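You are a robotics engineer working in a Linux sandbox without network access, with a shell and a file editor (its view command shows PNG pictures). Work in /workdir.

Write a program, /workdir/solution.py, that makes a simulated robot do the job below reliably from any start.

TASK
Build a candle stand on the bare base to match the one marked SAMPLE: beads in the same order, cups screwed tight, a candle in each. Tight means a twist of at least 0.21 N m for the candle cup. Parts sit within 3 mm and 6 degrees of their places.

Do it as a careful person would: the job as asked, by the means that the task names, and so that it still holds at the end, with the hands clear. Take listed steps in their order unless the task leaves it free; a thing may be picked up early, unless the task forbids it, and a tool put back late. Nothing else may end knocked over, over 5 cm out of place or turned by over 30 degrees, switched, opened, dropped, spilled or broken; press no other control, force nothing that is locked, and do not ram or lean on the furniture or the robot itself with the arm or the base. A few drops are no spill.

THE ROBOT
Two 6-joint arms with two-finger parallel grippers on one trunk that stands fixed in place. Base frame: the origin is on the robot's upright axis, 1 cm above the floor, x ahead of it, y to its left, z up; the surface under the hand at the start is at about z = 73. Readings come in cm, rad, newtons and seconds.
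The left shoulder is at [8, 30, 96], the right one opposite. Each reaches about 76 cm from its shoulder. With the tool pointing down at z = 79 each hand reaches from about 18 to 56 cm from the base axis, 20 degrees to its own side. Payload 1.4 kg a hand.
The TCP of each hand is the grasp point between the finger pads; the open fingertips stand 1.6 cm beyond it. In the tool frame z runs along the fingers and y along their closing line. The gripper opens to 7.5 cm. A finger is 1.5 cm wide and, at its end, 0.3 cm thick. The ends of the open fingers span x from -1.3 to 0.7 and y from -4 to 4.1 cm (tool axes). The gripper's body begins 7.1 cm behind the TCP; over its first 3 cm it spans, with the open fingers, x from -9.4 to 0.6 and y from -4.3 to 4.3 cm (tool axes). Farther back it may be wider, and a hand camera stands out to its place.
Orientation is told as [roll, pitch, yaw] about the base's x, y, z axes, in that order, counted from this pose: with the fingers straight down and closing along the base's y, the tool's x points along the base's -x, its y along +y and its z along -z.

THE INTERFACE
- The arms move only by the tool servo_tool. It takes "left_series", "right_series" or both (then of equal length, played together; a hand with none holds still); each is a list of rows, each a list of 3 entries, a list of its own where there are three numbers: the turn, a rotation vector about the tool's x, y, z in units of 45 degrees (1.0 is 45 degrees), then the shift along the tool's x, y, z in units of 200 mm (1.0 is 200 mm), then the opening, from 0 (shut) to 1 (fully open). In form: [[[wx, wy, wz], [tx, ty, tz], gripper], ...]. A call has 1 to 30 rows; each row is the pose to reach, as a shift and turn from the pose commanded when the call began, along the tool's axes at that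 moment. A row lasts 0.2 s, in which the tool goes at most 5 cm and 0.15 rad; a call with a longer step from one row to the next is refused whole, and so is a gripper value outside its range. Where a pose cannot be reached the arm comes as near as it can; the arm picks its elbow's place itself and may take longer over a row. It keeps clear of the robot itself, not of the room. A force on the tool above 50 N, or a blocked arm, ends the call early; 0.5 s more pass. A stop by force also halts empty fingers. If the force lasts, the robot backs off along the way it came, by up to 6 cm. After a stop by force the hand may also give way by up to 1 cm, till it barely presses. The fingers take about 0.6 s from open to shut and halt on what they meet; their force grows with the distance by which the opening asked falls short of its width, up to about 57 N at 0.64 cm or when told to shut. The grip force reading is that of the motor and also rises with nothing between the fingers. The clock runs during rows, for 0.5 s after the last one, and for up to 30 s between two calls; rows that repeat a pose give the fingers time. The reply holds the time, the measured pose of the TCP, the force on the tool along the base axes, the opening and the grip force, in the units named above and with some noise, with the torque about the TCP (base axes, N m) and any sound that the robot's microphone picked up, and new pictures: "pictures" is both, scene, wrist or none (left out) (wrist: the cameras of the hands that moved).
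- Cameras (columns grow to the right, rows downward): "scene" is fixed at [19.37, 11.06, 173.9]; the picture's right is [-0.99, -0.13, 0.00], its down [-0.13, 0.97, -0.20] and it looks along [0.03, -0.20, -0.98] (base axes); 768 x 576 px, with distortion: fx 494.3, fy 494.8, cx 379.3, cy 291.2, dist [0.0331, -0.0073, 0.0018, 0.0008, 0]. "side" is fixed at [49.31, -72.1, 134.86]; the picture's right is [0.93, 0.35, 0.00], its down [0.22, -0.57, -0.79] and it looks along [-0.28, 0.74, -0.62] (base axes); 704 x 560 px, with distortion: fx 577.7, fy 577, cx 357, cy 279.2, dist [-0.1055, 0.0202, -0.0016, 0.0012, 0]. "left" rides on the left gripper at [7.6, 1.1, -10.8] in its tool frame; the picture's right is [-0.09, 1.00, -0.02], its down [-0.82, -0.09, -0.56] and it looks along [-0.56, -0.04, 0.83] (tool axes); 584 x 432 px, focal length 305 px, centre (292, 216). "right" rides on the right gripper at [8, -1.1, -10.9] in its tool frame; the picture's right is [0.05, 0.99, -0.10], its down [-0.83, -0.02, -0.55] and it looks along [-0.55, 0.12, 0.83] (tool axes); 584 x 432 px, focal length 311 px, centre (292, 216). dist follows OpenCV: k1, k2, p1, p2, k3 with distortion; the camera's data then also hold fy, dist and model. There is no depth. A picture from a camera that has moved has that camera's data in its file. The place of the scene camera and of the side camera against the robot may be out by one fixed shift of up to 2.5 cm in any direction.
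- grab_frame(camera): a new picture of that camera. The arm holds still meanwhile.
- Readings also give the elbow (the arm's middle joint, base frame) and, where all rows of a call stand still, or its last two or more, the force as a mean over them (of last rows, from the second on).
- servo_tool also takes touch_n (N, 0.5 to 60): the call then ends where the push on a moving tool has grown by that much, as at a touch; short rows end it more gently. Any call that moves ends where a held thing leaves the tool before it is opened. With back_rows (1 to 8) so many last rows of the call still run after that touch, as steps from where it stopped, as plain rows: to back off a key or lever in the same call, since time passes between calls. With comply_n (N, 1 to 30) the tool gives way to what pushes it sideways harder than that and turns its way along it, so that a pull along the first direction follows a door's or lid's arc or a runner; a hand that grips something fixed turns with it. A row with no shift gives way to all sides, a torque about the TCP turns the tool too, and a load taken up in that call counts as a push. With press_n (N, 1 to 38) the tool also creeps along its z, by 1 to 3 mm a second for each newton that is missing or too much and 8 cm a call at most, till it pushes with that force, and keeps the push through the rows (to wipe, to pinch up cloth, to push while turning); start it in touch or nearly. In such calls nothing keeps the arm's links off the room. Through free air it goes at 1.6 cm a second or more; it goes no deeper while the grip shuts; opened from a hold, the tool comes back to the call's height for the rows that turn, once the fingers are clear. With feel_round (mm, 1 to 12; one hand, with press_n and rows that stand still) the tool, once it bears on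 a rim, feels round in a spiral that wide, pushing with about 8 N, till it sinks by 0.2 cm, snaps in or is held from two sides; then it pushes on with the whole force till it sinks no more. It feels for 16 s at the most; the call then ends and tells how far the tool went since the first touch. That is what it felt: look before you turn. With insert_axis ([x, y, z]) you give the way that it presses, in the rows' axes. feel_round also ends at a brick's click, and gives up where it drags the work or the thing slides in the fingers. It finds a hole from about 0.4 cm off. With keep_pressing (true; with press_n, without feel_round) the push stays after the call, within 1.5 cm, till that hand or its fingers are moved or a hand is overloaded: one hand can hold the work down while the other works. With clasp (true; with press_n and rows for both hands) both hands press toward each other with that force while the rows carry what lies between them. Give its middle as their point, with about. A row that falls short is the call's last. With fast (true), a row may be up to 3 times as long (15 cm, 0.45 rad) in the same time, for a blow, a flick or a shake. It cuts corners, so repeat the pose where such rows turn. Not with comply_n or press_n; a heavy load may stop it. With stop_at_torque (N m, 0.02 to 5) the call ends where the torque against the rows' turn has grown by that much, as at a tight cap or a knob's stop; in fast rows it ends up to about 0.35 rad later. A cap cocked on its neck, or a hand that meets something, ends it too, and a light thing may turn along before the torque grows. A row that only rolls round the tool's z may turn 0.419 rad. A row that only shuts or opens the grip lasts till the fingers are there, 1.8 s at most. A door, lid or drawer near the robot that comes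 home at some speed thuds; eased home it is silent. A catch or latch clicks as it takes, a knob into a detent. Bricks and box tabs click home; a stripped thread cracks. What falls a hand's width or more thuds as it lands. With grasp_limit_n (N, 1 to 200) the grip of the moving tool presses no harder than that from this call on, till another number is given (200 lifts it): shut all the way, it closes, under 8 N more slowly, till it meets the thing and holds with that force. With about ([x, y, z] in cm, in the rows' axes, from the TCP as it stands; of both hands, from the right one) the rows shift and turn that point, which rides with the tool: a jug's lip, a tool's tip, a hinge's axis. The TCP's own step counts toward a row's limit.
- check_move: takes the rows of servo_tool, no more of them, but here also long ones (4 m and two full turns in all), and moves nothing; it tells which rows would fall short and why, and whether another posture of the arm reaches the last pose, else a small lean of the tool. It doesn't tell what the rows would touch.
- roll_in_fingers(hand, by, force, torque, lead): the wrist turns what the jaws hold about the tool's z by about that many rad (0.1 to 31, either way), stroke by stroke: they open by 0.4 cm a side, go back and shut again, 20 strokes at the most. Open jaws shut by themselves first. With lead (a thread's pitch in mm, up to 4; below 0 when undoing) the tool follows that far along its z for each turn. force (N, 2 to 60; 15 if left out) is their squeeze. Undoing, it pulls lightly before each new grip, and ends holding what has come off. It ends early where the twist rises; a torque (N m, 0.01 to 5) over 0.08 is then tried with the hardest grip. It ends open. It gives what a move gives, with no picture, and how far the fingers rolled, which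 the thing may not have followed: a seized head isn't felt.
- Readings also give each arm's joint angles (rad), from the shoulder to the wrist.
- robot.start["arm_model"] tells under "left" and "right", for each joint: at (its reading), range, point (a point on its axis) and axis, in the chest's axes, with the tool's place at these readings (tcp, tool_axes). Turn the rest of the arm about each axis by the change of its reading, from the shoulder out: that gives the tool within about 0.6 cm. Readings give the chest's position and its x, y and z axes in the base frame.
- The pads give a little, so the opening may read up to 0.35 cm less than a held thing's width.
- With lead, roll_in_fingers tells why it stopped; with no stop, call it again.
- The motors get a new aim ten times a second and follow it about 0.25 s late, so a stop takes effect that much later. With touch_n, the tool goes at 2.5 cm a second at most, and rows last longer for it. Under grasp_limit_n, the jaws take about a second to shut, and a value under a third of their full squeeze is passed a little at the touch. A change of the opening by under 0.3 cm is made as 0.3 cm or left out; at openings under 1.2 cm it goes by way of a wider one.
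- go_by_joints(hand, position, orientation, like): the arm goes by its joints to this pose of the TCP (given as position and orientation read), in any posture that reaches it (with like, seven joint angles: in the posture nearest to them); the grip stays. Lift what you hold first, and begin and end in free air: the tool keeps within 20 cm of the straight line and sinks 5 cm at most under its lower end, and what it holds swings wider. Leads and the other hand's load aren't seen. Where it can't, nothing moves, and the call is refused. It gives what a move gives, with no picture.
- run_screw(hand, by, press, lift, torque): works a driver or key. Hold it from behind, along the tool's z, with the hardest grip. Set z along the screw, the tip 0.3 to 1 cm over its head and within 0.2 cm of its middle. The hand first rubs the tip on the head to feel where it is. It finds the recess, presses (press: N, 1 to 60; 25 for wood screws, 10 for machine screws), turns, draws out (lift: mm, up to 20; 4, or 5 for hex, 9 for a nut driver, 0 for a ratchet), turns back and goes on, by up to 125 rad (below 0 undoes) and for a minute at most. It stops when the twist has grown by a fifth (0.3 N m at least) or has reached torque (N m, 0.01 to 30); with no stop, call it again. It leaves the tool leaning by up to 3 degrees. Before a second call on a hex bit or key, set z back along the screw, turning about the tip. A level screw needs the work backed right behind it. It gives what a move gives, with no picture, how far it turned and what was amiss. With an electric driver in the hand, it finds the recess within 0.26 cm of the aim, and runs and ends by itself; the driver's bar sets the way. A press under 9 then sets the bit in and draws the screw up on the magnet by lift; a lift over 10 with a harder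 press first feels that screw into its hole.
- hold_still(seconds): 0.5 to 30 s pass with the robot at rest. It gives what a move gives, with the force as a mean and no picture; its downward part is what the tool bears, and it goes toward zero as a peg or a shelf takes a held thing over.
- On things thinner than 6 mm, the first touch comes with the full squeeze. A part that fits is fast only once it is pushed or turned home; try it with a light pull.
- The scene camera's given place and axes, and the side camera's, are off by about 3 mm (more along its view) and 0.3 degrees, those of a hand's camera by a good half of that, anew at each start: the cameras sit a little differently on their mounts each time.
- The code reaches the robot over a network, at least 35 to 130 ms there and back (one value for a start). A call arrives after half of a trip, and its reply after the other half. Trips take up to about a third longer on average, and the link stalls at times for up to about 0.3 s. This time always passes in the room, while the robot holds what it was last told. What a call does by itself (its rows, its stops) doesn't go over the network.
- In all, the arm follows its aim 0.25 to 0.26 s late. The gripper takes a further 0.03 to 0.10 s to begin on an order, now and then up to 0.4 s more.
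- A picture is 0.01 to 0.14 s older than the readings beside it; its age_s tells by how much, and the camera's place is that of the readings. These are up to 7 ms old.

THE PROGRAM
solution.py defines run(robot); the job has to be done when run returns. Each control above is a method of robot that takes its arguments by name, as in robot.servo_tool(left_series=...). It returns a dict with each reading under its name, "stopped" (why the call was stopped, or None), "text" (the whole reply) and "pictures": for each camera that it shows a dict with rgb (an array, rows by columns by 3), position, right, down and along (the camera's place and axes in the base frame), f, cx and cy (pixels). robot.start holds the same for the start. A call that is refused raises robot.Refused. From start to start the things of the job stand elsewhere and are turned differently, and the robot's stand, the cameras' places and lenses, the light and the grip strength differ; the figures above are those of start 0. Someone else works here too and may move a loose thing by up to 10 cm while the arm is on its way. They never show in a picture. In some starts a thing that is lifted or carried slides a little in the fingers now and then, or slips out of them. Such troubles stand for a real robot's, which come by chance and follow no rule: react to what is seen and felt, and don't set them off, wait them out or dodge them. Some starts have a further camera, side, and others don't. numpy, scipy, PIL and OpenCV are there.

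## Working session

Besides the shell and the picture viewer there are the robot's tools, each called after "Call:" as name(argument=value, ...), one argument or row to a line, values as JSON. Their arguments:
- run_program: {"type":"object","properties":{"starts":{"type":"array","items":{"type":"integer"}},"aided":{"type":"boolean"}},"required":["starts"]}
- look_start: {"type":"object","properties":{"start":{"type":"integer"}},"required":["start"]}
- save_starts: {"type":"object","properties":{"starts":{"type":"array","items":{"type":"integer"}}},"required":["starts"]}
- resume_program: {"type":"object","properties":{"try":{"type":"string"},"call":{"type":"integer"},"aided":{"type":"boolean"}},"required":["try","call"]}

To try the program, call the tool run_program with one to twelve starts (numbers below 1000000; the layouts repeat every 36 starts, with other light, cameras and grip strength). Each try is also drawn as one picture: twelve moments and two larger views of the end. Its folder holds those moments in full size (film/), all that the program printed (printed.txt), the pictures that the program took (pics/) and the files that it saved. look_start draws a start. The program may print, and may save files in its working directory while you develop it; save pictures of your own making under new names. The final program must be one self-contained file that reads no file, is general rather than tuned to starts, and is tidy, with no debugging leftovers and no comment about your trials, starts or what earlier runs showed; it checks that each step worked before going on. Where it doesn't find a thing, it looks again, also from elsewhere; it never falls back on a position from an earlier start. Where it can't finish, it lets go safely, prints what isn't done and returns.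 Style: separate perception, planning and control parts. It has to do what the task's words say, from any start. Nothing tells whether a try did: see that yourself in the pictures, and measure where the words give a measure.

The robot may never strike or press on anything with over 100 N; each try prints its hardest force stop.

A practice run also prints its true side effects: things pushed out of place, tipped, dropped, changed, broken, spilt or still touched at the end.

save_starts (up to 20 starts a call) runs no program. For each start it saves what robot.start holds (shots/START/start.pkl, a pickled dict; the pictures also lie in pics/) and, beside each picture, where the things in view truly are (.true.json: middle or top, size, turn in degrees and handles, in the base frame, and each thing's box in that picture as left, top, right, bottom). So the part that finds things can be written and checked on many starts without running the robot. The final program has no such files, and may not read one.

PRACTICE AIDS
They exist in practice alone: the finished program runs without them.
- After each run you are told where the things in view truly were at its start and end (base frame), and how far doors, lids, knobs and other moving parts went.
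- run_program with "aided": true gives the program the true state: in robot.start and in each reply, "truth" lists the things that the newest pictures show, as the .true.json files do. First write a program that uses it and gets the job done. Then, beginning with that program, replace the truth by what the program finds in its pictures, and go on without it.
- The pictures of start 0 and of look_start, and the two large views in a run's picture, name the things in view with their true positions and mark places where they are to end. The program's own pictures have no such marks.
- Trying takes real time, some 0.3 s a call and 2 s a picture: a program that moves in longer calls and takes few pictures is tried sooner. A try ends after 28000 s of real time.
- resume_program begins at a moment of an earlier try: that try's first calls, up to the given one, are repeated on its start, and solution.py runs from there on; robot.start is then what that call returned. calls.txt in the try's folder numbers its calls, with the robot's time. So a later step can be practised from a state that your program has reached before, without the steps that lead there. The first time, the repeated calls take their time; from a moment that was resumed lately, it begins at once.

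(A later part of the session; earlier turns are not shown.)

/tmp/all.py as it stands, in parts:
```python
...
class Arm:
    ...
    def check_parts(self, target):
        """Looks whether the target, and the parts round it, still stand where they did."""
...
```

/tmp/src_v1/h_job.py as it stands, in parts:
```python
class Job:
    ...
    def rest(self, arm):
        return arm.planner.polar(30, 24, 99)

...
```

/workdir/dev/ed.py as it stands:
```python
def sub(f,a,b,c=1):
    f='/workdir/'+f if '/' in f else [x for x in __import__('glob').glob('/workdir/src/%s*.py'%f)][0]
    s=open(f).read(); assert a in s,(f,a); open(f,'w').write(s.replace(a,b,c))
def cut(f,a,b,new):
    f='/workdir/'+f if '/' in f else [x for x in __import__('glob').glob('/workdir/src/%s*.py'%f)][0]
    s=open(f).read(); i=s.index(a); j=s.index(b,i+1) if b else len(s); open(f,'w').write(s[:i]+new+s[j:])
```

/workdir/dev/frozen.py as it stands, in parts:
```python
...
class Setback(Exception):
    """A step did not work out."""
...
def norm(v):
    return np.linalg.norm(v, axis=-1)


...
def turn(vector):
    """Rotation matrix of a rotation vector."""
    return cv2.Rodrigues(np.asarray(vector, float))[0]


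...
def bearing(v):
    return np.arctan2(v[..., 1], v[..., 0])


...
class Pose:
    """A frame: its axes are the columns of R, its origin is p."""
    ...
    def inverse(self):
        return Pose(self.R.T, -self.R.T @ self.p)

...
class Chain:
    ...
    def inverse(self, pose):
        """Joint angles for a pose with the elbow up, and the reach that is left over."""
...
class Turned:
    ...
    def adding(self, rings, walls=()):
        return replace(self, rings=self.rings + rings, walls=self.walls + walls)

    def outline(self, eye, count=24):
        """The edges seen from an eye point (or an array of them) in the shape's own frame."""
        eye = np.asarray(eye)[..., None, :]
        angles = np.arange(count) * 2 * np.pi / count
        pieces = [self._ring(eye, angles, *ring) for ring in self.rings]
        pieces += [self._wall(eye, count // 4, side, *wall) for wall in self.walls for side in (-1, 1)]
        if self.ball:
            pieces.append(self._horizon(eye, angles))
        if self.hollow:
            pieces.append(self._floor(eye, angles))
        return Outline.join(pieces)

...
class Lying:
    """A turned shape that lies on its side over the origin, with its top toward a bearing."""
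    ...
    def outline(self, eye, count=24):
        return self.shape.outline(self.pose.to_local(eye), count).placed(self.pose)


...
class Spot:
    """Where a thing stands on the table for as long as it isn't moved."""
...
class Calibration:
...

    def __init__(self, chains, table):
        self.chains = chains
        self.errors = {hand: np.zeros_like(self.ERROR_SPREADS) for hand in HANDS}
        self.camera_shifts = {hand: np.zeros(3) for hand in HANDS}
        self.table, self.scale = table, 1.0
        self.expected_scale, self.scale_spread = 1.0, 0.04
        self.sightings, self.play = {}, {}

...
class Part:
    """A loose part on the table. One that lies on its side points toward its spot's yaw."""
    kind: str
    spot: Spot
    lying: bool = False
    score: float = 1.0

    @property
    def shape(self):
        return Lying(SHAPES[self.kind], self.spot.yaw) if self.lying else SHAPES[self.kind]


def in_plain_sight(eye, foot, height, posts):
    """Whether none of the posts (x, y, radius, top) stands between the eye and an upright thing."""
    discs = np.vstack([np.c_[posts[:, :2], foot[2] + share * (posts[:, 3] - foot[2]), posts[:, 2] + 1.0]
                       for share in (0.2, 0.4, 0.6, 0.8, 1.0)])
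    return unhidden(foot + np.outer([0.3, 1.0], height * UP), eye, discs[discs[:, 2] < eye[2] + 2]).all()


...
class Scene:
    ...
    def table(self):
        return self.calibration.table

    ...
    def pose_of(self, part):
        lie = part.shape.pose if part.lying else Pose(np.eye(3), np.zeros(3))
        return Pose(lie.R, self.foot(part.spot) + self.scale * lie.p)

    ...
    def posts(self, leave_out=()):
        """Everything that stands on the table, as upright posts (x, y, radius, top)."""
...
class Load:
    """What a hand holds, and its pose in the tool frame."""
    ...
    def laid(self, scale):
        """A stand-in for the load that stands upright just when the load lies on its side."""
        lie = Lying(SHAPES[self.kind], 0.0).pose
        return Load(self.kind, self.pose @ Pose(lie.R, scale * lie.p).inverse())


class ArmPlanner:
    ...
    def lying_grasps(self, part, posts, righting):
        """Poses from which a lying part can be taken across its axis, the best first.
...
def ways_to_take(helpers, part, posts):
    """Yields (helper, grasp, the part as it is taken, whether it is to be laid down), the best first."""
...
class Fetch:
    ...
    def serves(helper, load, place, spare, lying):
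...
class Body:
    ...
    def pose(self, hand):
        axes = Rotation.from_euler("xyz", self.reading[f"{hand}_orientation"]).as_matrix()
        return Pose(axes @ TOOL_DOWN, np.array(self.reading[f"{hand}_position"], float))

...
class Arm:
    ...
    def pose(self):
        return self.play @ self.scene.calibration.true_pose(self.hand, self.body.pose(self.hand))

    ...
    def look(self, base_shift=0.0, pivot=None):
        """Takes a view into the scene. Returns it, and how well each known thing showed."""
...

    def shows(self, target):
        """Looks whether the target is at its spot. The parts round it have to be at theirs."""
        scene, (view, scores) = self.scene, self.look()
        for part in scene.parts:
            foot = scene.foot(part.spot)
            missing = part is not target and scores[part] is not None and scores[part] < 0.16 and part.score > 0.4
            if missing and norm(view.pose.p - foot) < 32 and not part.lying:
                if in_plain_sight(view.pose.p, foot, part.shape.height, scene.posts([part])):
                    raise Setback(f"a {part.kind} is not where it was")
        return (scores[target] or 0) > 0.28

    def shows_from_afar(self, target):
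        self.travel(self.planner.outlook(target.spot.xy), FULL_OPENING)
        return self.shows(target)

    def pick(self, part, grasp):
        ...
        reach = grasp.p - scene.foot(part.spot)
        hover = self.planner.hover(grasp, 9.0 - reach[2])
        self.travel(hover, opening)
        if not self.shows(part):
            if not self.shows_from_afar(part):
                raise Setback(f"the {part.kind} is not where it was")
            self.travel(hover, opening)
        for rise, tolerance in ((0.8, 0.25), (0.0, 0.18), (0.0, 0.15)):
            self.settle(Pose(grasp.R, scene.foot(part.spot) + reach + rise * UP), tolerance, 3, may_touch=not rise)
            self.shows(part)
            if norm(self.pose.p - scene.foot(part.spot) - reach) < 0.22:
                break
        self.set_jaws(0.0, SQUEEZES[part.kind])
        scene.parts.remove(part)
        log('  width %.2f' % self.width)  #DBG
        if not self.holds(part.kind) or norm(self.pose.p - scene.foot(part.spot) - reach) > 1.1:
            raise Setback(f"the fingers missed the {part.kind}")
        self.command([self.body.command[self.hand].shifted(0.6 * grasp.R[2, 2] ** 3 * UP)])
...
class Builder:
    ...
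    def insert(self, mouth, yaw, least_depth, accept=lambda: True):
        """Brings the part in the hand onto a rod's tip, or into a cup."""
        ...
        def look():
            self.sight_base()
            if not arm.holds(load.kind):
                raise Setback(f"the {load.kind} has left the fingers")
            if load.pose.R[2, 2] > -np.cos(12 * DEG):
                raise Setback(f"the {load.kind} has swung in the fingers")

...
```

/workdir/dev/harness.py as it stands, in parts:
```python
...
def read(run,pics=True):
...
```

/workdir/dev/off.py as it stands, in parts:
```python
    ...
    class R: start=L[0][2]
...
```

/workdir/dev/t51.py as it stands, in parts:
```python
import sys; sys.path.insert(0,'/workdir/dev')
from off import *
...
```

View /workdir/view/a.png

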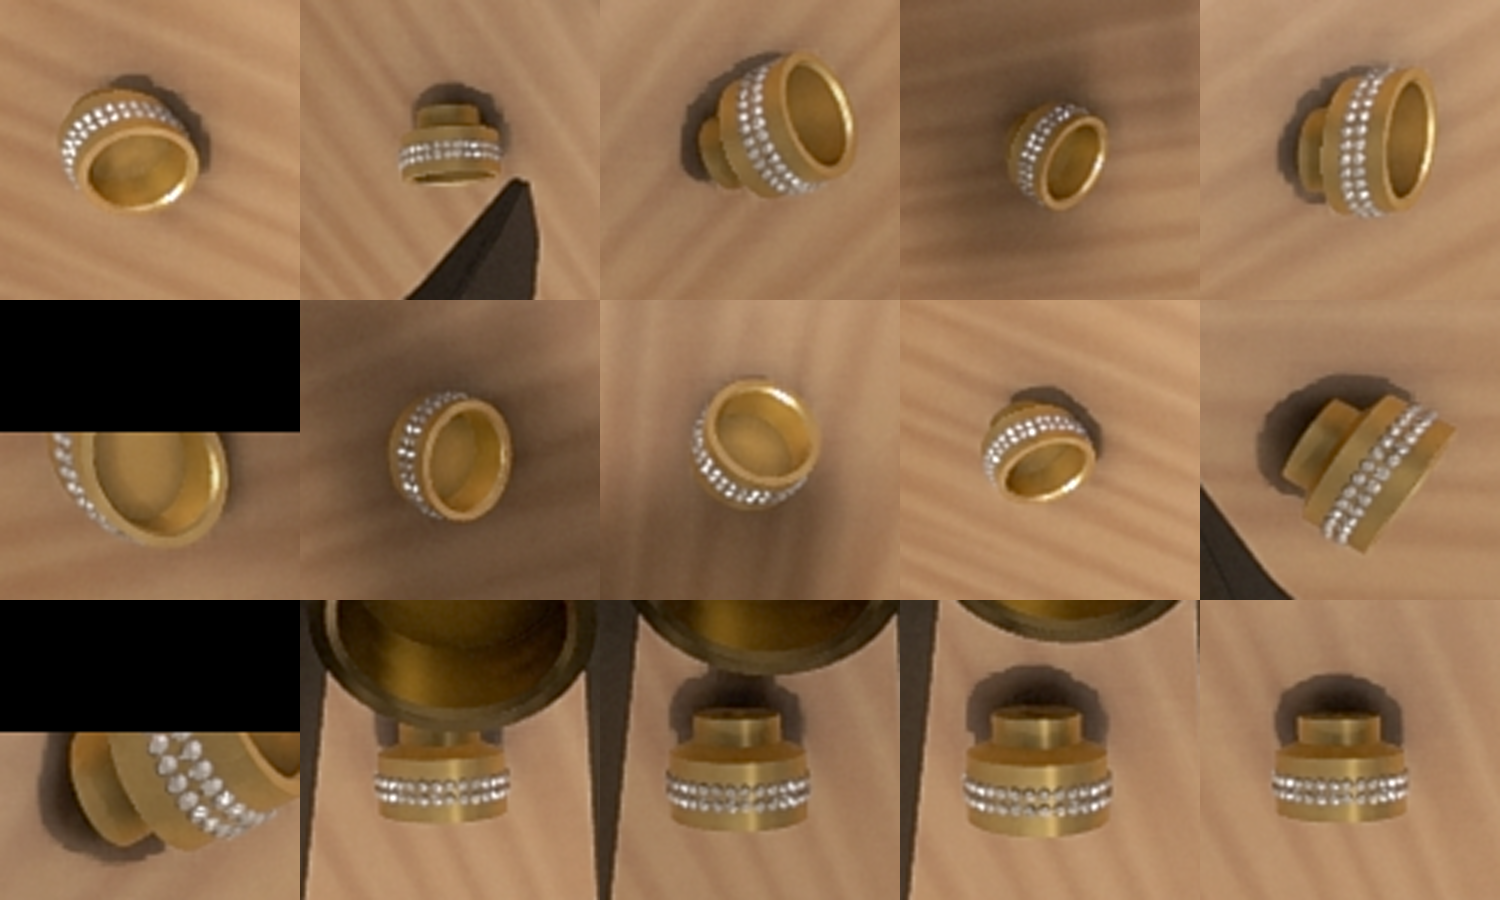

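```bash
cd /workdir && cat src/e_planning.py
```

```text
# ======================================================================================
# Planning
# ======================================================================================

BUILD_REACH = 47.0  # how far from its shoulder a hand takes a part with the fingers straight down
ROD_REACH = (46.0, 43.0, 46.0)  # the same for the work on each rod
NEAREST = 17.0
LONGEST_PASS = 6.6  # how far a bead can be led down a rod before the rod's tip nears the gripper's body

# height of the grip on the part, and how far beyond the TCP that point lies between the pads
GRIP_POINTS = {"crystal": (1.06, 0.75), "pearl": (1.06, 0.75), "metal": (1.06, 0.75),
               "cup": (1.8, 0.35), "candle": (4.5, 0.4), "base": (ROD_TIPS[1] - 2.2, 0.4)}
SQUEEZES = {"crystal": 25, "pearl": 25, "metal": 25, "cup": 30, "candle": 30}  # N


@functools.lru_cache(maxsize=8)
def finger_balls(opening):
    """Points (x, y, z, radius 0) on the fingers, in the tool frame."""
    profile = ((1.6, -0.6), (0.6, -1.2), (-0.4, -2.0), (-1.5, -3.0), (-2.6, -4.0), (-4.3, -6.5), (-5.4, -10.0))
    return np.array([(x, side * (opening / 2 + y), z, 0.0) for z, back in profile
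                     for x in np.linspace(back, 0.55, int(2.6 - 0.7 * back))
                     for y in (0.0, 0.3 + 0.38 * (1.6 - z)) for side in (-1, 1)])


def body_balls(mount):
    """Balls (x, y, z, radius) round the gripper's body, its camera and the wrist, in the tool frame."""
    balls = [(x, y, -7.6, 2.0) for x in (-0.8, -3.2, -5.6, -8.0) for y in (-3.4, 0.0, 3.4)]
    balls += [(-9.4, y, -6.0, 0.9) for y in (-3.4, 3.4)]
    balls += [(-4.4, 0.0, z, 3.6) for z in (-11.0, -14.0, -17.0)] + [(x, 0.0, -12.4, 1.0) for x in (1.0, 3.0, 5.0)]
    return np.array(balls + [np.r_[mount.to_world([x, 0.0, -1.2]), 1.55] for x in (-0.9, 0.9)])


def load_balls(kind, scale):
    """Balls round a carried thing, in its own frame."""
    if kind == "base":
        return scale * np.array([(x, y, 0.8, 0.8) for x in np.linspace(-11, 11, 12) for y in np.linspace(-3.3, 3.3, 4)])
    shape = SHAPES[kind]
    rim = shape.radius * heading(np.arange(8) * np.pi / 4)
    return scale * np.array([(x, y, z, 0.0) for x, y, _ in rim for z in (0.0, shape.height)])


def gap_to_posts(balls, posts):
    """The least distance between any ball and any post."""
    near = np.all((posts[:, :2] > balls[:, :2].min(0) - 9) & (posts[:, :2] < balls[:, :2].max(0) + 9), axis=1)
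    if not near.any():
        return 9.0
    beside = cdist(balls[:, :2], posts[near, :2]) - posts[near, 2]
    above = balls[:, 2:3] - posts[near, 3]
    gaps = np.hypot(np.maximum(beside, 0), np.maximum(above, 0)) + np.minimum(np.maximum(beside, above), 0)
    return np.min(gaps - balls[:, 3:])


@dataclass
class Load:
    """What a hand holds, and its pose in the tool frame."""
    kind: str
    pose: Pose

    def laid(self, scale):
        """A stand-in for the load that stands upright just when the load lies on its side."""
        lie = Lying(SHAPES[self.kind], 0.0).pose
        return Load(self.kind, self.pose @ Pose(lie.R, scale * lie.p).inverse())


class ArmPlanner:
    """Chooses poses and routes for one arm. Poses are true ones unless they are called told."""

    def __init__(self, hand, scene, mount):
        self.hand, self.scene = hand, scene
        self.chain = scene.calibration.chains[hand]
        self.body, self.eye = body_balls(mount), mount.p
        self.outward = 1 if hand == "left" else -1
        self.rest = self.polar(30, 24, 99)

    def told(self, pose):
        return self.scene.calibration.told_pose(self.hand, pose)

    def distance(self, points):
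        return norm(np.asarray(points)[..., :2] - self.chain.shoulder[:2])

    def azimuth(self, point):
        return bearing(np.asarray(point)[:2] - self.chain.shoulder[:2])

    def polar(self, azimuth, distance, height, lean=0, yaw=0):
        """A pose told from the shoulder; its angles are degrees away from the other arm."""
        azimuth, yaw = self.outward * DEG * np.array([azimuth, azimuth + yaw])
        place = self.chain.shoulder * [1, 1, 0] + distance * heading(azimuth) + height * UP
        return Pose(attitude(yaw, lean * DEG, azimuth), place)

    def reaches(self, pose, rise=0.0, slack=0.7):
        """Whether the arm gets to the pose, and to that much above it, with some reach to spare."""
        if self.chain.inverse(pose)[1] < -2.5:
            return False
        told = self.told(pose)
        return (self.chain.reaches(told, slack) and self.chain.reaches(told.shifted(rise * UP), 0.7 * slack)
                and self.gap_to_trunk(told) > 0.8 and self.sees_past_shelf(pose))

    def gap_to_trunk(self, told):
        """How far the hand stays from the arm's own foot and from the shelf that it stands on."""
        balls = np.vstack([self.body, finger_balls(6.0)])
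        points = told.to_world(balls[:, :3])
        shelf = np.max((points - self.chain.shelf)[:, ::2], axis=1)
        return np.min(np.minimum(shelf, self.distance(points) - 7.0) - balls[:, 3])

    def sees_past_shelf(self, pose):
        """Whether the hand's camera has the fingertips in view at this pose."""
        eye, tips = pose.to_world([self.eye, [2.0, 0.0, 1.6]]) - self.chain.shelf
        return tips[2] > 0 or eye[0] * tips[2] < tips[0] * eye[2] or eye[0] > 0

    def drawn_in(self, pose, slack=0.7, margin=0.06):
        """The pose, brought toward the shoulder as far as the arm needs."""
        inward = -heading(self.azimuth(pose.p))
        for pull in np.arange(0, 15, 0.25):
            if self.chain.reaches(pose.shifted(pull * inward), slack, margin):
                return pose.shifted(pull * inward)
        return self.chain.forward(self.chain.within_limits(self.chain.inverse(pose)[0], margin + 0.02))[0]

    def hover(self, grasp, rise):
        """A pose that far above a grasp. Near the end of its reach the hand leans out to get there."""
        axis = heading(self.azimuth(grasp.p) - np.pi / 2)
        for lean in range(0, 19, 2):
            pose = Pose(turn(lean * DEG * axis) @ grasp.R, grasp.p + rise * UP)
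            if self.chain.reaches(self.told(pose), 0.5, 0.06):
                return pose
        return self.drawn_in(pose)

    def swing(self, start, goal, step=3.5):
        """Poses, a row apart, along an arc about the shoulder."""
        axis = self.chain.shoulder * [1, 1, 0]
        ends = []
        for pose in (start, goal):
            back = turn(-self.azimuth(pose.p) * UP)
            ends.append(np.r_[self.azimuth(pose.p), turn_vector(back @ pose.R @ TOOL_DOWN), back @ (pose.p - axis)])
        change = ends[1] - ends[0]
        length = np.hypot(change[0] * max(ends[0][4], ends[1][4]), norm(change[4:]))
        count = int(max(length / step, (abs(change[0]) + norm(change[1:4])) / 0.125)) + 1
        return [Pose(turn(v[0] * UP), axis) @ Pose(turn(v[1:4]) @ TOOL_DOWN, v[4:])
                for v in np.linspace(*ends, count + 1)[1:]]

    def clearance(self, poses, opening, posts, load=None):
        """The least room that the arm and its load have at these poses."""
        on_tool = [self.body, finger_balls(opening)]
        if load:
            balls = load_balls(load.kind, self.scene.scale)
            on_tool.append(np.c_[load.pose.to_world(balls[:, :3]), balls[:, 3]])
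        on_tool, least = np.vstack(on_tool), 9.0
        for pose in poses:
            joints = self.chain.forward(self.chain.inverse(pose)[0])[2]
            links = np.vstack([np.linspace(joints[2], joints[3], 7), joints[4]])
            balls = np.vstack([np.c_[pose.to_world(on_tool[:, :3]), on_tool[:, 3]], np.c_[links, np.full(8, 4.0)]])
            over_table = np.min((balls[:, 2] - balls[:, 3])[:len(self.body)]) - self.scene.table
            least = min(least, gap_to_posts(balls, posts), over_table + 0.4)
        return least

    def route(self, start, goal, opening, load=None):
        """The two ends of the lowest swing from over the start to over the goal that is clear."""
        posts, rated = self.scene.posts(), []
        for height in np.arange(min(start.p[2], goal.p[2], self.scene.table + 27), self.scene.table + 28, 1.5):
            ends = [self.drawn_in(pose.shifted(max(height - pose.p[2], 0) * UP)) for pose in (start, goal)]
            rated.append((self.clearance([ends[0]] + self.swing(*ends, step=2.0), opening, posts, load), ends))
            if rated[-1][0] > 1.8:
                break
        return max(rated, key=lambda pair: pair[0])[1]

    def outlook(self, point, height=20.0):
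        """A pose from which the camera has a point of the table well in view."""
        azimuth = self.azimuth(point)
        for lean, short in ((0, 5), (0, 9), (10, 12), (18, 16), (18, 22), (18, 30)):
            distance = max(self.distance(point) - short, 20)
            pose = self.polar(self.outward * azimuth / DEG, distance, self.scene.table + height, lean)
            if self.reaches(pose, rise=1.0):
                break
        return pose

    def grip_pose(self, kind, foot, yaw, lean, stretch=0.0):
        """With stretch (0 to 1), the grip moves out to the very ends of the fingers."""
        height, depth = GRIP_POINTS[kind]
        if stretch:
            depth += stretch * (1.4 + 0.35 * SHAPES[kind].radius - depth)
        axes = attitude(yaw, lean)
        return Pose(axes, foot + self.scene.scale * height * UP - axes @ [-0.1, 0.0, depth])

    def grasps(self, kind, foot, opening, posts, leans, stretch=0.0):
        """Poses from which an upright thing can be taken, the best first."""
        rated = []
        for lean in leans:
            for yaw in np.arange(-105, 106, 15) if lean < 15 else np.arange(-50, 51, 10):
                pose = self.grip_pose(kind, foot, self.azimuth(foot) + yaw * DEG, lean * DEG, stretch)
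                if self.reaches(pose, 2.0, 0.25 if stretch else 0.7):
                    room = self.clearance([pose, pose.shifted(2.5 * UP)], opening, posts)
                    if room > 0.25:
                        hidden = sum(not in_plain_sight(pose.to_world(self.eye) + rise * UP, foot, GRIP_POINTS[kind][0], posts)
                                     for rise in (0, 7))
                        rated.append((abs(lean) / 10 + abs(yaw) / 100 + hidden - 3 * min(room, 1.2), room, pose))
            if any(room > 0.9 for _, room, _ in rated):
                break
        return [pose for _, _, pose in sorted(rated, key=lambda entry: entry[0])]

    def lying_grasps(self, part, posts, righting):
        """Poses from which a lying part can be taken across its axis, the best first.

        For righting it, the hand leans so far one way that a quarter turn leaves it leaning the other.
        """
        scene, (height, depth) = self.scene, GRIP_POINTS[part.kind]
        point = scene.pose_of(part).to_world(scene.scale * height * UP)
        point[2] = max(point[2], scene.table + 1.35)
        opening, rated = opening_for(part.kind, scene.scale), []
        if righting:
            choices = [(0, -lean) for lean in (35, 31, 27, 23)] + [(180, lean) for lean in (55, 51, 47, 43)]
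        else:
            slants = (0, 25, -25) if part.kind in BEAD_TINTS else (0,)
            choices = [(end + slant, lean) for lean in (0, 15, 30, 45) for slant in slants for end in (0, 180)]
        for yaw, lean in choices:
            axes = attitude(part.spot.yaw + yaw * DEG, lean * DEG)
            pose = Pose(axes, point - axes @ [-0.1, 0.0, max(depth, 0.55)])
            if self.reaches(pose, 2.0) and (room := self.clearance([pose, pose.shifted(2.5 * UP)], opening, posts)) > 0.3:
                rated.append((len(rated) / 10 - min(room, 0.8), pose))
        return [pose for _, pose in sorted(rated, key=lambda pair: pair[0])]

    def placings(self, load, foot, yaws):
        """Tool poses, by the yaw from the azimuth in degrees, that stand the load upright on foot.

        The load is tipped where the hand would otherwise come lower than its foot.
        """
        heights = load.pose.to_local(self.body[:, :3])[:, 2] - self.body[:, 3]
        tip = np.clip(-heights.min() / 12, 0.0, 1.0)
        up = turn([0.0, -np.sign(self.body[np.argmin(heights), 0]) * np.arcsin(tip), 0.0]) @ load.pose.R[:, 2]
        foot = foot + 0.8 * tip * SHAPES[load.kind].radius * UP
        ahead = unit(np.cross([0.0, 1.0, 0.0], up))
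        level = np.array([ahead, np.cross(up, ahead), up])
        axes = {yaw: turn((self.azimuth(foot) + yaw * DEG) * UP) @ level for yaw in yaws}
        return {yaw: Pose(R, foot - R @ load.pose.p) for yaw, R in axes.items()}

    def placing(self, load, foot, opening, posts, rise=2.0):
        """The best tool pose that stands the load upright on foot, or None."""
        rated = [(min(self.clearance([pose, pose.shifted(rise * UP)], opening, posts), 1.8) - abs(yaw) / 200, pose)
                 for yaw, pose in self.placings(load, foot, np.arange(-105, 106, 15)).items()
                 if self.reaches(pose, rise)]
        room, pose = max(rated, key=lambda pair: pair[0], default=(0, None))
        return pose if room > 0.1 else None

    def _room_on_rod(self, load, rod, yaws):
        """The hand's room at each yaw while it sets the load on a rod; below 0 if out of reach."""
        scene = self.scene
        level = ROD_BEADS[rod] if load.kind == "cup" else len(scene.stacks[rod])
        mouth, seat = scene.on_stand(scene.base, [mouth_of(rod, level), seat_of(rod, level)])
        way, posts = min(mouth[2] - seat[2], LONGEST_PASS), scene.posts([rod])
        posts = posts[posts[:, 3] > scene.table + 1.1 * PLATE[2]]
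        opening, rooms = opening_for(load.kind, scene.scale), []
        for pose in self.placings(load, mouth, yaws).values():
            q = self.chain.inverse(self.told(pose))[0]
            lowest = self.chain.forward(q + 38 * self.chain.give(q))[0] if load.kind == "cup" else pose.shifted(-way * UP)
            within = self.reaches(pose, 0.5 if load.kind == "cup" else 2.5, 0.4) and self.gap_to_trunk(lowest) > 1.0
            rooms.append(self.clearance([pose, pose.shifted(-way * UP)], opening, posts) if within else -9.0)
        return np.array(rooms)

    def stacking_yaw(self, load, rod):
        yaws = np.arange(-90, 91, 15)
        return yaws[np.argmax(np.minimum(self._room_on_rod(load, rod, yaws), 2.0) - np.abs(yaws) / 100)]

    def stroke_range(self, load, rod):
        """The first and last yaw of the longest turn that the hand can give a cup."""
        yaws = np.arange(100, -101, -10)
        runs = ndimage.label(self._room_on_rod(load, rod, yaws) > 1.0)[0]
        longest = yaws[runs == 1 + np.argmax(np.bincount(runs, minlength=2)[1:])]
        return (longest[0], longest[-1]) if len(longest) > 4 else None


def opening_for(kind, scale):
    """The opening at which the fingers pass round a thing."""
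    return 3.0 if kind == "base" else 2 * scale * SHAPES[kind].radius + 1.9


def plan_grasp(planner, part, leans=(0,), stretch=0.0):
    scene = planner.scene
    if part.lying:
        return None
    return next(iter(planner.grasps(part.kind, scene.foot(part.spot), opening_for(part.kind, scene.scale),
                                    scene.posts([part]), leans, stretch)), None)


def free_places(builder, helper, part, keep_off=None):
    """Points on the bare table where the builder can take a part from above, the best first."""
    scene = builder.scene
    cells, room = scene.map.cells[::4, ::4].reshape(-1, 2), scene.room[::4, ::4].ravel()
    usable = (room > 3.0) & (builder.distance(cells) < BUILD_REACH - 1.5) & (builder.distance(cells) > NEAREST)
    usable &= (cells[:, 0] > builder.chain.shelf[0] + 6.5) & (norm(cells - part.spot.xy) > 1.5)
    if keep_off:
        usable &= plate_distance(keep_off, cells) > 4.5
    cells, posts = cells[usable], scene.posts([part])
    space = np.min(cdist(cells, posts[:, :2]) - posts[:, 2] - 0.15 * (posts[:, 3] - scene.table), axis=1)
    cost = (norm(cells - part.spot.xy) + 1.5 * np.maximum(helper.distance(cells) - 50, 0)
            - 8 * np.minimum(space, 5.0) - 3 * np.minimum(room[usable], 6.0))
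    order = np.argsort(cost)
    return [np.r_[xy, scene.table] for xy in cells[order][space[order] > 2.8]]


def ways_to_take(helpers, part, posts):
    """Yields (helper, grasp, the part as it is taken, whether it is to be laid down), the best first."""
    if not part.lying:
        leans = (0, 10, -12, -25, 20, 28, 35, 42, 48, 52, 55, 57, 59)
        for stretch, helper, first in itertools.product((0.0, 0.25, 0.5, 0.75, 1.0), helpers, (0, 4, 6)):
            if grasp := plan_grasp(helper, part, leans[first:], stretch):
                yield helper, grasp, part, False
        return
    ends = (0.0, np.pi) if part.kind in BEAD_TINTS else (0.0,)
    for righting, helper, end in itertools.product((True, False), helpers, ends):
        same = replace(part, spot=Spot(part.spot.xy, part.spot.yaw + end))
        for grasp in helper.lying_grasps(same, posts, righting)[:3]:
            yield helper, grasp, same, not righting


@dataclass
class Fetch:
    """How a part is moved: the yaw is the one that it is taken by; it may be laid on its place."""
    hand: str
    grasp: Pose
    yaw: float
    place: np.ndarray
    lying: bool


def plan_fetch(planners, builder, part, keep_off=None):
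    """How to stand a part where the builder can take it from above, or None.

    A lying part that can't be righted where it is gets laid where it can.
    """
    scene = builder.scene
    opening, posts = opening_for(part.kind, scene.scale), scene.posts([part])
    helpers = sorted(planners.values(), key=lambda each: each.distance(part.spot.xy) - 4 * (each is builder))

    def serves(helper, load, place, spare, lying):
        placing = helper.placing(load, place, opening, posts + [0, 0, spare, 0])
        if not placing:
            return False
        rest = placing @ load.pose
        if not lying:
            return builder.grasps(part.kind, rest.p, opening, posts, [0])
        laid = Part(part.kind, Spot(rest.p[:2], bearing(rest.R[:, 0])), True)
        return any(len(each.lying_grasps(laid, posts + [0, 0, 1, 0], True)) > 2 for each in helpers)

    for helper, grasp, taken, lying in ways_to_take(helpers, part, posts):
        load = Load(part.kind, grasp.inverse() @ scene.pose_of(taken))
        load = load.laid(scene.scale) if lying else load
        within = (place for place in free_places(builder, helper, part, keep_off)
                  if any(map(helper.chain.reaches, helper.placings(load, place, (0, 60, -60)).values())))
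        leeways = 0.9 * heading(np.arange(4) * np.pi / 2), np.zeros((1, 3))
        for leeway, place in itertools.product(leeways, itertools.islice(within, 0, 450, 3)):
            if all(serves(helper, load, near, taken.shape.radius * lying, lying) for near in place + leeway):
                return Fetch(helper.hand, grasp, taken.spot.yaw, place, lying)
    return None


def rods_in_reach(planner, spot, spare=0.0):
    distances = planner.distance(planner.scene.on_stand(spot, ROD_FEET))
    return np.all((distances < np.array(ROD_REACH) - spare) & (distances > NEAREST + 4 + spare))


def base_sites(planners):
    """(builder, spot) for the places at which the base can be worked on, the best first."""
    scene = planners["left"].scene
    rim = plate_outline().points[::4, :2]
    parts = np.array([part.spot.xy for part in scene.parts]).reshape(-1, 2)
    cells, rated = scene.map.cells[::4, ::4].reshape(-1, 2), []
    posts = scene.posts([scene.base])
    tall = posts[posts[:, 3] > scene.table + 9]

    def elbow_room(spot):
        return np.min(cdist(scene.on_stand(spot, ROD_FEET)[:, :2], tall[:, :2]) - tall[:, 2])

    for planner in planners.values():
        fetching = 1.5 * np.sum(planner.distance(parts) > BUILD_REACH)
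        if rods_in_reach(planner, scene.base) and elbow_room(scene.base) > 7:
            rated.append((fetching - 100, planner, scene.base))
        for swing, xy in itertools.product(np.arange(-70, 71, 10), cells[np.abs(planner.distance(cells) - 34) < 8]):
            spot = Spot(xy, scene.base.yaw + swing * DEG)
            if not rods_in_reach(planner, spot, 1.5):
                continue
            room = scene.map.at(scene.room, xy + rim @ turn(spot.yaw * UP)[:2, :2].T).min()
            if room > 0.6 and elbow_room(spot) > 9:
                gaps = plate_distance(spot, parts)
                crowding = 25 * np.sum(gaps < 3.3) + 2 * np.sum(np.clip(5.5 - gaps, 0, 2.2))
                rated.append((fetching + crowding + 0.5 * norm(xy - scene.base.xy) + abs(swing) / 10
                              - 4 * min(room, 3), planner, spot))
    return [entry[1:] for entry in sorted(rated, key=lambda entry: entry[0])]


def plan_base_move(planners, site):
    """(hand, grasp on the middle rod) from which a hand can set the base on the site, or None."""
    scene = planners["left"].scene
    start, end = scene.calibration.frame(scene.base), scene.calibration.frame(site)
    for lean, planner in itertools.product((0, 10, 20, 28, 35, 42, 48), planners.values()):
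        for grasp in planner.grasps("base", start.p, opening_for("base", 1), scene.posts([1]), [lean]):
            if planner.reaches(end @ start.inverse() @ grasp, rise=4.0):
                return planner.hand, grasp
    return None
```

```bash
cd /workdir && grep -n "lying\|Lying\|LYING\|laid" src/* | cut -c1-170; cat > dev/t71.py <<'E'
import glob,re
import numpy as np
out=[]
n=0
for d in sorted(glob.glob('runs/02[68]*')):
    L=open(d+'/out.txt').read().split('\n')
    for k,l in enumerate(L):
        if l.startswith(('ADD','FETCH')):
            xy=np.array(re.search(r'\[([^\]]*)\]',l).group(1).split(),float); sc=[]; near=False; n+=1
            for m in L[k+1:]:
                if 'settle' in m: near=True
                if 'look #' in m and near:
                    s=[float(c) for a,b,c in re.findall(r'(\w\w\w)\[([^\]]*)\] (\d\.\d\d)',m.split(' sc ')[-1]) if np.linalg.norm(np.array(b.split(),float)-xy)<1.6]
                    sc.append(s[0] if s else 1)
                if m.startswith('  width'): 
                    if min(sc)<1: print(d[5:],l[:30],sc,m)
                    break
                if m.startswith('SETBACK'): break
print(n)
E
python3 dev/t71.py
```

```text
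src/b_shapes.py:107:class Lying:
src/d2_scene.py:97:    lying: bool = False
src/d2_scene.py:102:        return Lying(SHAPES[self.kind], self.spot.yaw) if self.lying else SHAPES[self.kind]
src/d2_scene.py:154:    LYING = [Part(kind, Spot(None, yaw * DEG), True) for kind in ("pearl", "crystal", "candle")
src/d2_scene.py:175:        lie = part.shape.pose if part.lying else Pose(np.eye(3), np.zeros(3))
src/d2_scene.py:265:        return sorted(parts, key=lambda part: -part.score - 0.06 * part.lying)
src/d2_scene.py:273:    def _lying(self, views, points):
src/d2_scene.py:274:        """The lying part that fits all views best near each of these points."""
src/d2_scene.py:277:        rates = np.zeros((len(points), len(self.LYING), len(shifts)))
src/d2_scene.py:279:            for k, way in enumerate(self.LYING if self.in_view(view, Part("pearl", Spot(xy))) else ()):
src/d2_scene.py:283:        return [replace(self.LYING[k], spot=Spot(xy + shifts[m, :2], self.LYING[k].spot.yaw))
src/d2_scene.py:290:            if part.score > 0.285 + 0.06 * part.lying and all(norm(part.spot.xy - other.spot.xy) > 2.5 for other in parts):
src/d2_scene.py:331:        """The parts on the table. Lying ones are looked for where fewer stand upright than are needed."""
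src/d2_scene.py:344:        found = on_the_table(parts + self._lying(views, self.map.patches(explained)))
src/d2_scene.py:345:        parts = [part for part in found if not part.lying]
src/d2_scene.py:347:            if part.lying and sum(other.kind == part.kind for other in parts) < needed.count(part.kind):
src/d2_scene.py:370:            if not part.lying and norm(same.spot.xy - part.spot.xy) < 0.3:
src/e_planning.py:59:    def laid(self, scale):
src/e_planning.py:61:        lie = Lying(SHAPES[self.kind], 0.0).pose
src/e_planning.py:199:    def lying_grasps(self, part, posts, righting):
src/e_planning.py:200:        """Poses from which a lying part can be taken across its axis, the best first.
src/e_planning.py:276:    if part.lying:
src/e_planning.py:299:    """Yields (helper, grasp, the part as it is taken, whether it is to be laid down), the best first."""
src/e_planning.py:300:    if not part.lying:
src/e_planning.py:309:        for grasp in helper.lying_grasps(same, posts, righting)[:3]:
src/e_planning.py:315:    """How a part is moved: the yaw is the one that it is taken by; it may be laid on its place."""
src/e_planning.py:320:    lying: bool
src/e_planning.py:326:    A lying part that can't be righted where it is gets laid where it can.
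src/e_planning.py:332:    def serves(helper, load, place, spare, lying):
src/e_planning.py:337:        if not lying:
src/e_planning.py:339:        laid = Part(part.kind, Spot(rest.p[:2], bearing(rest.R[:, 0])), True)
src/e_planning.py:340:        return any(len(each.lying_grasps(laid, posts + [0, 0, 1, 0], True)) > 2 for each in helpers)
src/e_planning.py:342:    for helper, grasp, taken, lying in ways_to_take(helpers, part, posts):
src/e_planning.py:344:        load = load.laid(scene.scale) if lying else load
src/e_planning.py:349:            if all(serves(helper, load, near, taken.shape.radius * lying, lying) for near in place + leeway):
src/e_planning.py:350:                return Fetch(helper.hand, grasp, taken.spot.yaw, place, lying)
src/g_arm.py:130:            if missing and norm(view.pose.p - foot) < 32 and not part.lying:
src/g_arm.py:162:        if match.score < 0.25 and part.kind in BEAD_TINTS and not part.lying and grasp.R[2, 2] < -0.99:
src/g_arm.py:199:    def put(self, place, lying=False):
src/g_arm.py:204:            return self.load.laid(scene.scale) if lying else self.load
src/g_arm.py:217:        part = Part(kind, Spot(rest.p[:2], bearing(rest.R[:, 0])), lying)
src/h_job.py:85:        log('FETCH', part.kind, part.lying, plan.lying, plan.hand, part.spot.xy, plan.place, 'lean %.0f' % (np.arccos(min(1, -plan.grasp.R[2, 2])) / DEG))
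src/h_job.py:87:        self.active.put(plan.place, plan.lying)
026_start25 ADD 1 metal right [37.91  1.29 [0.08, 0.09]   width 0.00
028_start30 FETCH crystal False False left [0.09, 0.08]   width 0.00
028_start32 ADD 0 crystal left [35.08 18.7 [0.06, 0.06]   width 0.00
028_start35 ADD 0 pearl left [43.33 37.53] [0.06, 0.07]   width 0.00
392
```

```bash
cd /workdir && cat dev/ed.py && cat > /tmp/e1.py <<'E'
import sys; sys.path.insert(0,'/workdir/dev')
from ed import *
cut('b_','class Lying:','    def outline(self, eye, count=24):\n        return self.shape.outline(self.pose','''class Lying:
    """A turned shape that rests over the origin with its top tilted (in degrees) toward a bearing."""

    # the shapes with their undersides and the candle's wick
    WHOLE = {ROUND_BEAD: ROUND_BEAD.adding(((0.34, 0.04, 1.0, (-90,)), (0.915, 0.04, 0.7, (-90, -50)))),
             CUT_BEAD: CUT_BEAD.adding(((0.33, 0.05, 1.0, (-90,)), (0.845, 0.05, 0.5, (-90, -40)))),
             CUP: CUP.adding(((1.8, 0.95, 0.6, (0, -90)), (1.05, 0.0, 0.6, (-40, -90))),
                             (((1.83, 0.95), (1.83, 2.6), 0.5),)),
             CANDLE: CANDLE.adding(((1.42, 0.0, 0.8, (0, -90)),), (((0.09, 6.6), (0.09, 7.1), 0.6),))}

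    def __init__(self, shape, yaw, tilt):
        self.shape = self.WHOLE[shape]
        axes = turn(yaw * UP) @ turn([0.0, tilt * DEG, 0.0])
        corners = [ring[:2] for ring in self.shape.rings] + [(shape.radius, shape.height / 2)]
        levels = [axes[2] @ [side * radius, 0.0, height] for radius, height in corners for side in (-1, 1)]
        self.height = self.top = max(levels) - min(levels)
        self.radius = max(shape.radius, 0.55 * shape.top)
        self.pose = Pose(axes, -np.r_[shape.height / 2 * axes[:2, 2], min(levels)])

''')
sub('d2','''    """A loose part on the table. One that lies on its side points toward its spot's yaw."""''','''    """A loose part on the table. One that has toppled is tilted (in degrees) toward its spot's yaw."""''')
sub('d2','''    lying: bool = False
    score: float = 1.0

    @property
    def shape(self):
        return Lying(SHAPES[self.kind], self.spot.yaw) if self.lying else SHAPES[self.kind]''','''    tilt: float = 0.0
    score: float = 1.0

    @property
    def lying(self):
        return self.tilt > 0

    @property
    def shape(self):
        return Lying(SHAPES[self.kind], self.spot.yaw, self.tilt) if self.lying else SHAPES[self.kind]''')
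cut('d2','    LYING = [','\n    def __init__(self, chains, table):','''    # kind, tilt and yaws of the other ways to rest; a cup also leans on the edge of its neck
    TOPPLED = (("pearl", 90, range(0, 180, 10)), ("crystal", 90, range(0, 180, 10)), ("candle", 90, range(0, 360, 5)),
               ("cup", 51, range(0, 360, 10)), ("cup", 180, [0]))
    LYING = [Part(kind, Spot(None, yaw * DEG), tilt) for kind, tilt, yaws in TOPPLED for yaw in yaws]
''')
sub('e_','''    def laid(self, scale):
        """A stand-in for the load that stands upright just when the load lies on its side."""
        lie = Lying(SHAPES[self.kind], 0.0).pose
''','''    def laid(self, scale, tilt):
        """A stand-in for the load that stands upright just when the load rests at that tilt."""
        if not tilt:
            return self
        lie = Lying(SHAPES[self.kind], 0.0, tilt).pose
''')
sub('e_','''        For righting it, the hand leans so far one way that a quarter turn leaves it leaning the other.''','''        For righting it by some degrees, the hand leans one way so that the turn leaves it leaning the other.''')
sub('e_','''            choices = [(0, -lean) for lean in (35, 31, 27, 23)] + [(180, lean) for lean in (55, 51, 47, 43)]''','''            leans = [(0, -lean) for lean in (35, 31, 27, 23)] + [(180, lean) for lean in (55, 51, 47, 43)]
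            choices = [(end, lean * (righting / 90) ** power) for power in (1, 3) for end, lean in leans]''')
sub('e_','''    """Yields (helper, grasp, the part as it is taken, whether it is to be laid down), the best first."""''','''    """Yields (helper, grasp, the part as it is taken, the tilt at which it is put down), the best first."""''')
sub('e_','yield helper, grasp, part, False','yield helper, grasp, part, 0')
cut('e_','    ends = (0.0, np.pi) if part.kind','\n\n@dataclass\nclass Fetch','''    alike = 180 if part.kind in BEAD_TINTS else 30 if part.tilt == 180 else 360
    for righting, helper, end in itertools.product((min(part.tilt, 90), 0), helpers, range(0, 360, alike)):
        same = replace(part, spot=Spot(part.spot.xy, part.spot.yaw + end * DEG))
        for grasp in helper.lying_grasps(same, posts, righting)[:3]:
            yield helper, grasp, same, part.tilt - righting
''')
sub('e_','''it may be laid on its place."""''','''the tilt is the one that it is left at."""''')
sub('e_','    lying: bool\n','    tilt: float\n')
sub('e_','def serves(helper, load, place, spare, lying):','def serves(helper, load, place, spare, tilt):')
sub('e_','        if not lying:\n','        if not tilt:\n')
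sub('e_','bearing(rest.R[:, 0])), True)','bearing(rest.R[:, 0])), tilt)')
sub('e_','posts + [0, 0, 1, 0], True))','posts + [0, 0, 1, 0], min(tilt, 90)))')
sub('e_','''    for helper, grasp, taken, lying in ways_to_take(helpers, part, posts):
        load = Load(part.kind, grasp.inverse() @ scene.pose_of(taken))
        load = load.laid(scene.scale) if lying else load
''','''    for helper, grasp, taken, tilt in ways_to_take(helpers, part, posts):
        load = Load(part.kind, grasp.inverse() @ scene.pose_of(taken)).laid(scene.scale, tilt)
''')
sub('e_','taken.shape.radius * lying, lying)','taken.shape.radius * (tilt > 0), tilt)')
sub('e_','place, lying)\n','place, tilt)\n')
sub('g_','def put(self, place, lying=False):','def put(self, place, tilt=0):')
sub('g_','return self.load.laid(scene.scale) if lying else self.load','return self.load.laid(scene.scale, tilt)')
sub('g_','bearing(rest.R[:, 0])), lying)','bearing(rest.R[:, 0])), tilt)')
sub('h_','part.lying, plan.lying','part.tilt, plan.tilt')
sub('h_','plan.place, plan.lying)','plan.place, plan.tilt)')
cut('g_','    def shows(self, target):','    def shows_from_afar','''    def check_parts(self, unsure=None):
        """Makes sure that the parts in plain sight are at their spots. Returns how well each one showed."""
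        scene, (view, scores) = self.scene, self.look()
        for part in scene.parts:
            foot = scene.foot(part.spot)
            missing = part is not unsure and scores[part] is not None and scores[part] < 0.16 and part.score > 0.4
            if missing and norm(view.pose.p - foot) < 32 and not part.lying:
                if in_plain_sight(view.pose.p, foot, part.shape.height, scene.posts([part])):
                    raise Setback(f"a {part.kind} is not where it was")
        return scores

    def shows(self, target):
        return (self.check_parts(target)[target] or 0) > 0.28

''')
sub('g_','''may_touch=not rise)
            self.shows(part)''','''may_touch=not rise)
            self.check_parts()''')
E
python3 /tmp/e1.py; cat dev/exp_lay.py; cat dev/t51.py
```

```text
def sub(f,a,b,c=1):
    f='/workdir/'+f if '/' in f else [x for x in __import__('glob').glob('/workdir/src/%s*.py'%f)][0]
    s=open(f).read(); assert a in s,(f,a); open(f,'w').write(s.replace(a,b,c))
def cut(f,a,b,new):
    f='/workdir/'+f if '/' in f else [x for x in __import__('glob').glob('/workdir/src/%s*.py'%f)][0]
    s=open(f).read(); i=s.index(a); j=s.index(b,i+1) if b else len(s); open(f,'w').write(s[:i]+new+s[j:])
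import sys; sys.path.insert(0,'/workdir/dev')
import live
from live import *
def lay(j,part,tilt,rng):
    sc=j.scene; pl=min(j.planners.values(),key=lambda p:p.distance(part.spot.xy)); op=opening_for(part.kind,sc.scale); posts=sc.posts([part])
    if part.tilt==0:
        g=plan_grasp(pl,part,(-32,))
        if g is None: return None
        part.spot.yaw=bearing(g.R[:,0])
    else:
        point=sc.pose_of(part).to_world(sc.scale*1.6*UP); ax=attitude(part.spot.yaw+np.pi,-38*DEG); g=Pose(ax,point-ax@[-.1,0,.6])
        if not pl.reaches(g): ax=attitude(part.spot.yaw,56*DEG); g=Pose(ax,point-ax@[-.1,0,.7])
        if not pl.reaches(g): return None
    load=Load(part.kind,g.inverse()@sc.pose_of(part)).laid(tilt,sc.scale)
    for place in free_places(pl,pl,part):
        if (pl.distance(place)>42 or part.kind!='cup' or tilt==180) and pl.placing(load,place,op,posts): break
    else: return None
    P('LAY',part.kind,tilt,place); a=j.use(pl.hand); a.pick(part,g)
    old=pl.placings; want=rng.choice([-60,-30,0,30,60])
    if part.kind!='cup' and pl.reaches(q:=old(load,place,[want])[want],2) and pl.clearance([q],op,posts)>.3: pl.placings=lambda l,f,y:old(l,f,[want])
    try: a.put(place,tilt)
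    except Setback as e: P('PUT',e)
    pl.__dict__.pop('placings',None)
    return sc.parts[-1]
def body(r):
    j=Job(r); j.survey(); rng=np.random.default_rng(startno())
    for kind,tilts in (('metal',[90]),('pearl',[90]),('crystal',[90]),('candle',[90]),('cup',[90,180]),('cup',[90])):
        for part in sorted([p for p in j.scene.parts if p.kind==kind and not p.tilt],key=lambda p:min(q.distance(p.spot.xy) for q in j.planners.values())):
            try:
                q=lay(j,part,90,rng)
                if q and len(tilts)>1: lay(j,q,180,rng)
            except Setback as e:
                P('FAILED',e); q=1; j.active.withdraw(95)
                if j.active.load: return
            if q: break
    j.survey(); S.probe('step',j)
def run(robot): live.main(robot,body)
import sys; sys.path.insert(0,'/workdir/dev')
from off import *
def things(t): return t['things'] if isinstance(t,dict) else t
def last_survey(run,n=None):
    b,V,L=views_of(run)
    n=n or [int(l.split()[1][1:]) for l in open(run+'/out.txt') if l.startswith('SURVEY')][-1]
    V=[v for v in V if v.n<=n][-30:]
    j=pickle.load(open(run+'/ck%d.pkl'%n,'rb')); sc=j.scene
    T={}
    for v in V:
        for t in things(v.truth or []):
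            if t['centre'][2]<82: T[(t['name'],tuple(np.round(t['centre'])))]=t
    for v in list(sc.calibration.sightings): sc.calibration.forget(v)
    for v in V:
        sc.calibration.aim(v); a=j.arms[v.hand]
        if a.load: v.cover((v.true_tool@a.load.pose).to_world(1.06*load_balls(a.load.kind,sc.scale)[:,:3]))
    return j,V,list(T.values())
if __name__=='__main__':
  S.log=lambda *a:None
  for run in sys.argv[1:]:
    j,V,T=last_survey(run); sc=j.scene; t=time.time()
    sc.survey(V,[s for _,s in j.steps_left() if s in SHAPES]); sc.found=sc.parts; print(run,'%.0f s'%(time.time()-t))
    for t in T: t.setdefault('tilt',0); t['yaw']=(t.get('yaw',0)+90)%180
    for p in sorted(sc.found,key=lambda p:round(p.spot.xy[1])):
        t=min(T,key=lambda t:norm(p.spot.xy-t['centre'][:2]))
        if p.score>.22 and (p.lying or t['tilt']>3 and p.kind!='candle'): print('  ','*' if p in sc.parts else ' ',p.kind,p.lying,'%.2f'%p.score,p.spot.xy,round(p.spot.yaw/DEG),'|',t['name'],t['centre'],t['tilt'],t['yaw'])
    print('   n',len(sc.parts),[(t['name'],t['centre']) for t in T if t['tilt']>3 and min(norm(p.spot.xy-t['centre'][:2]) for p in sc.parts)>2])
```

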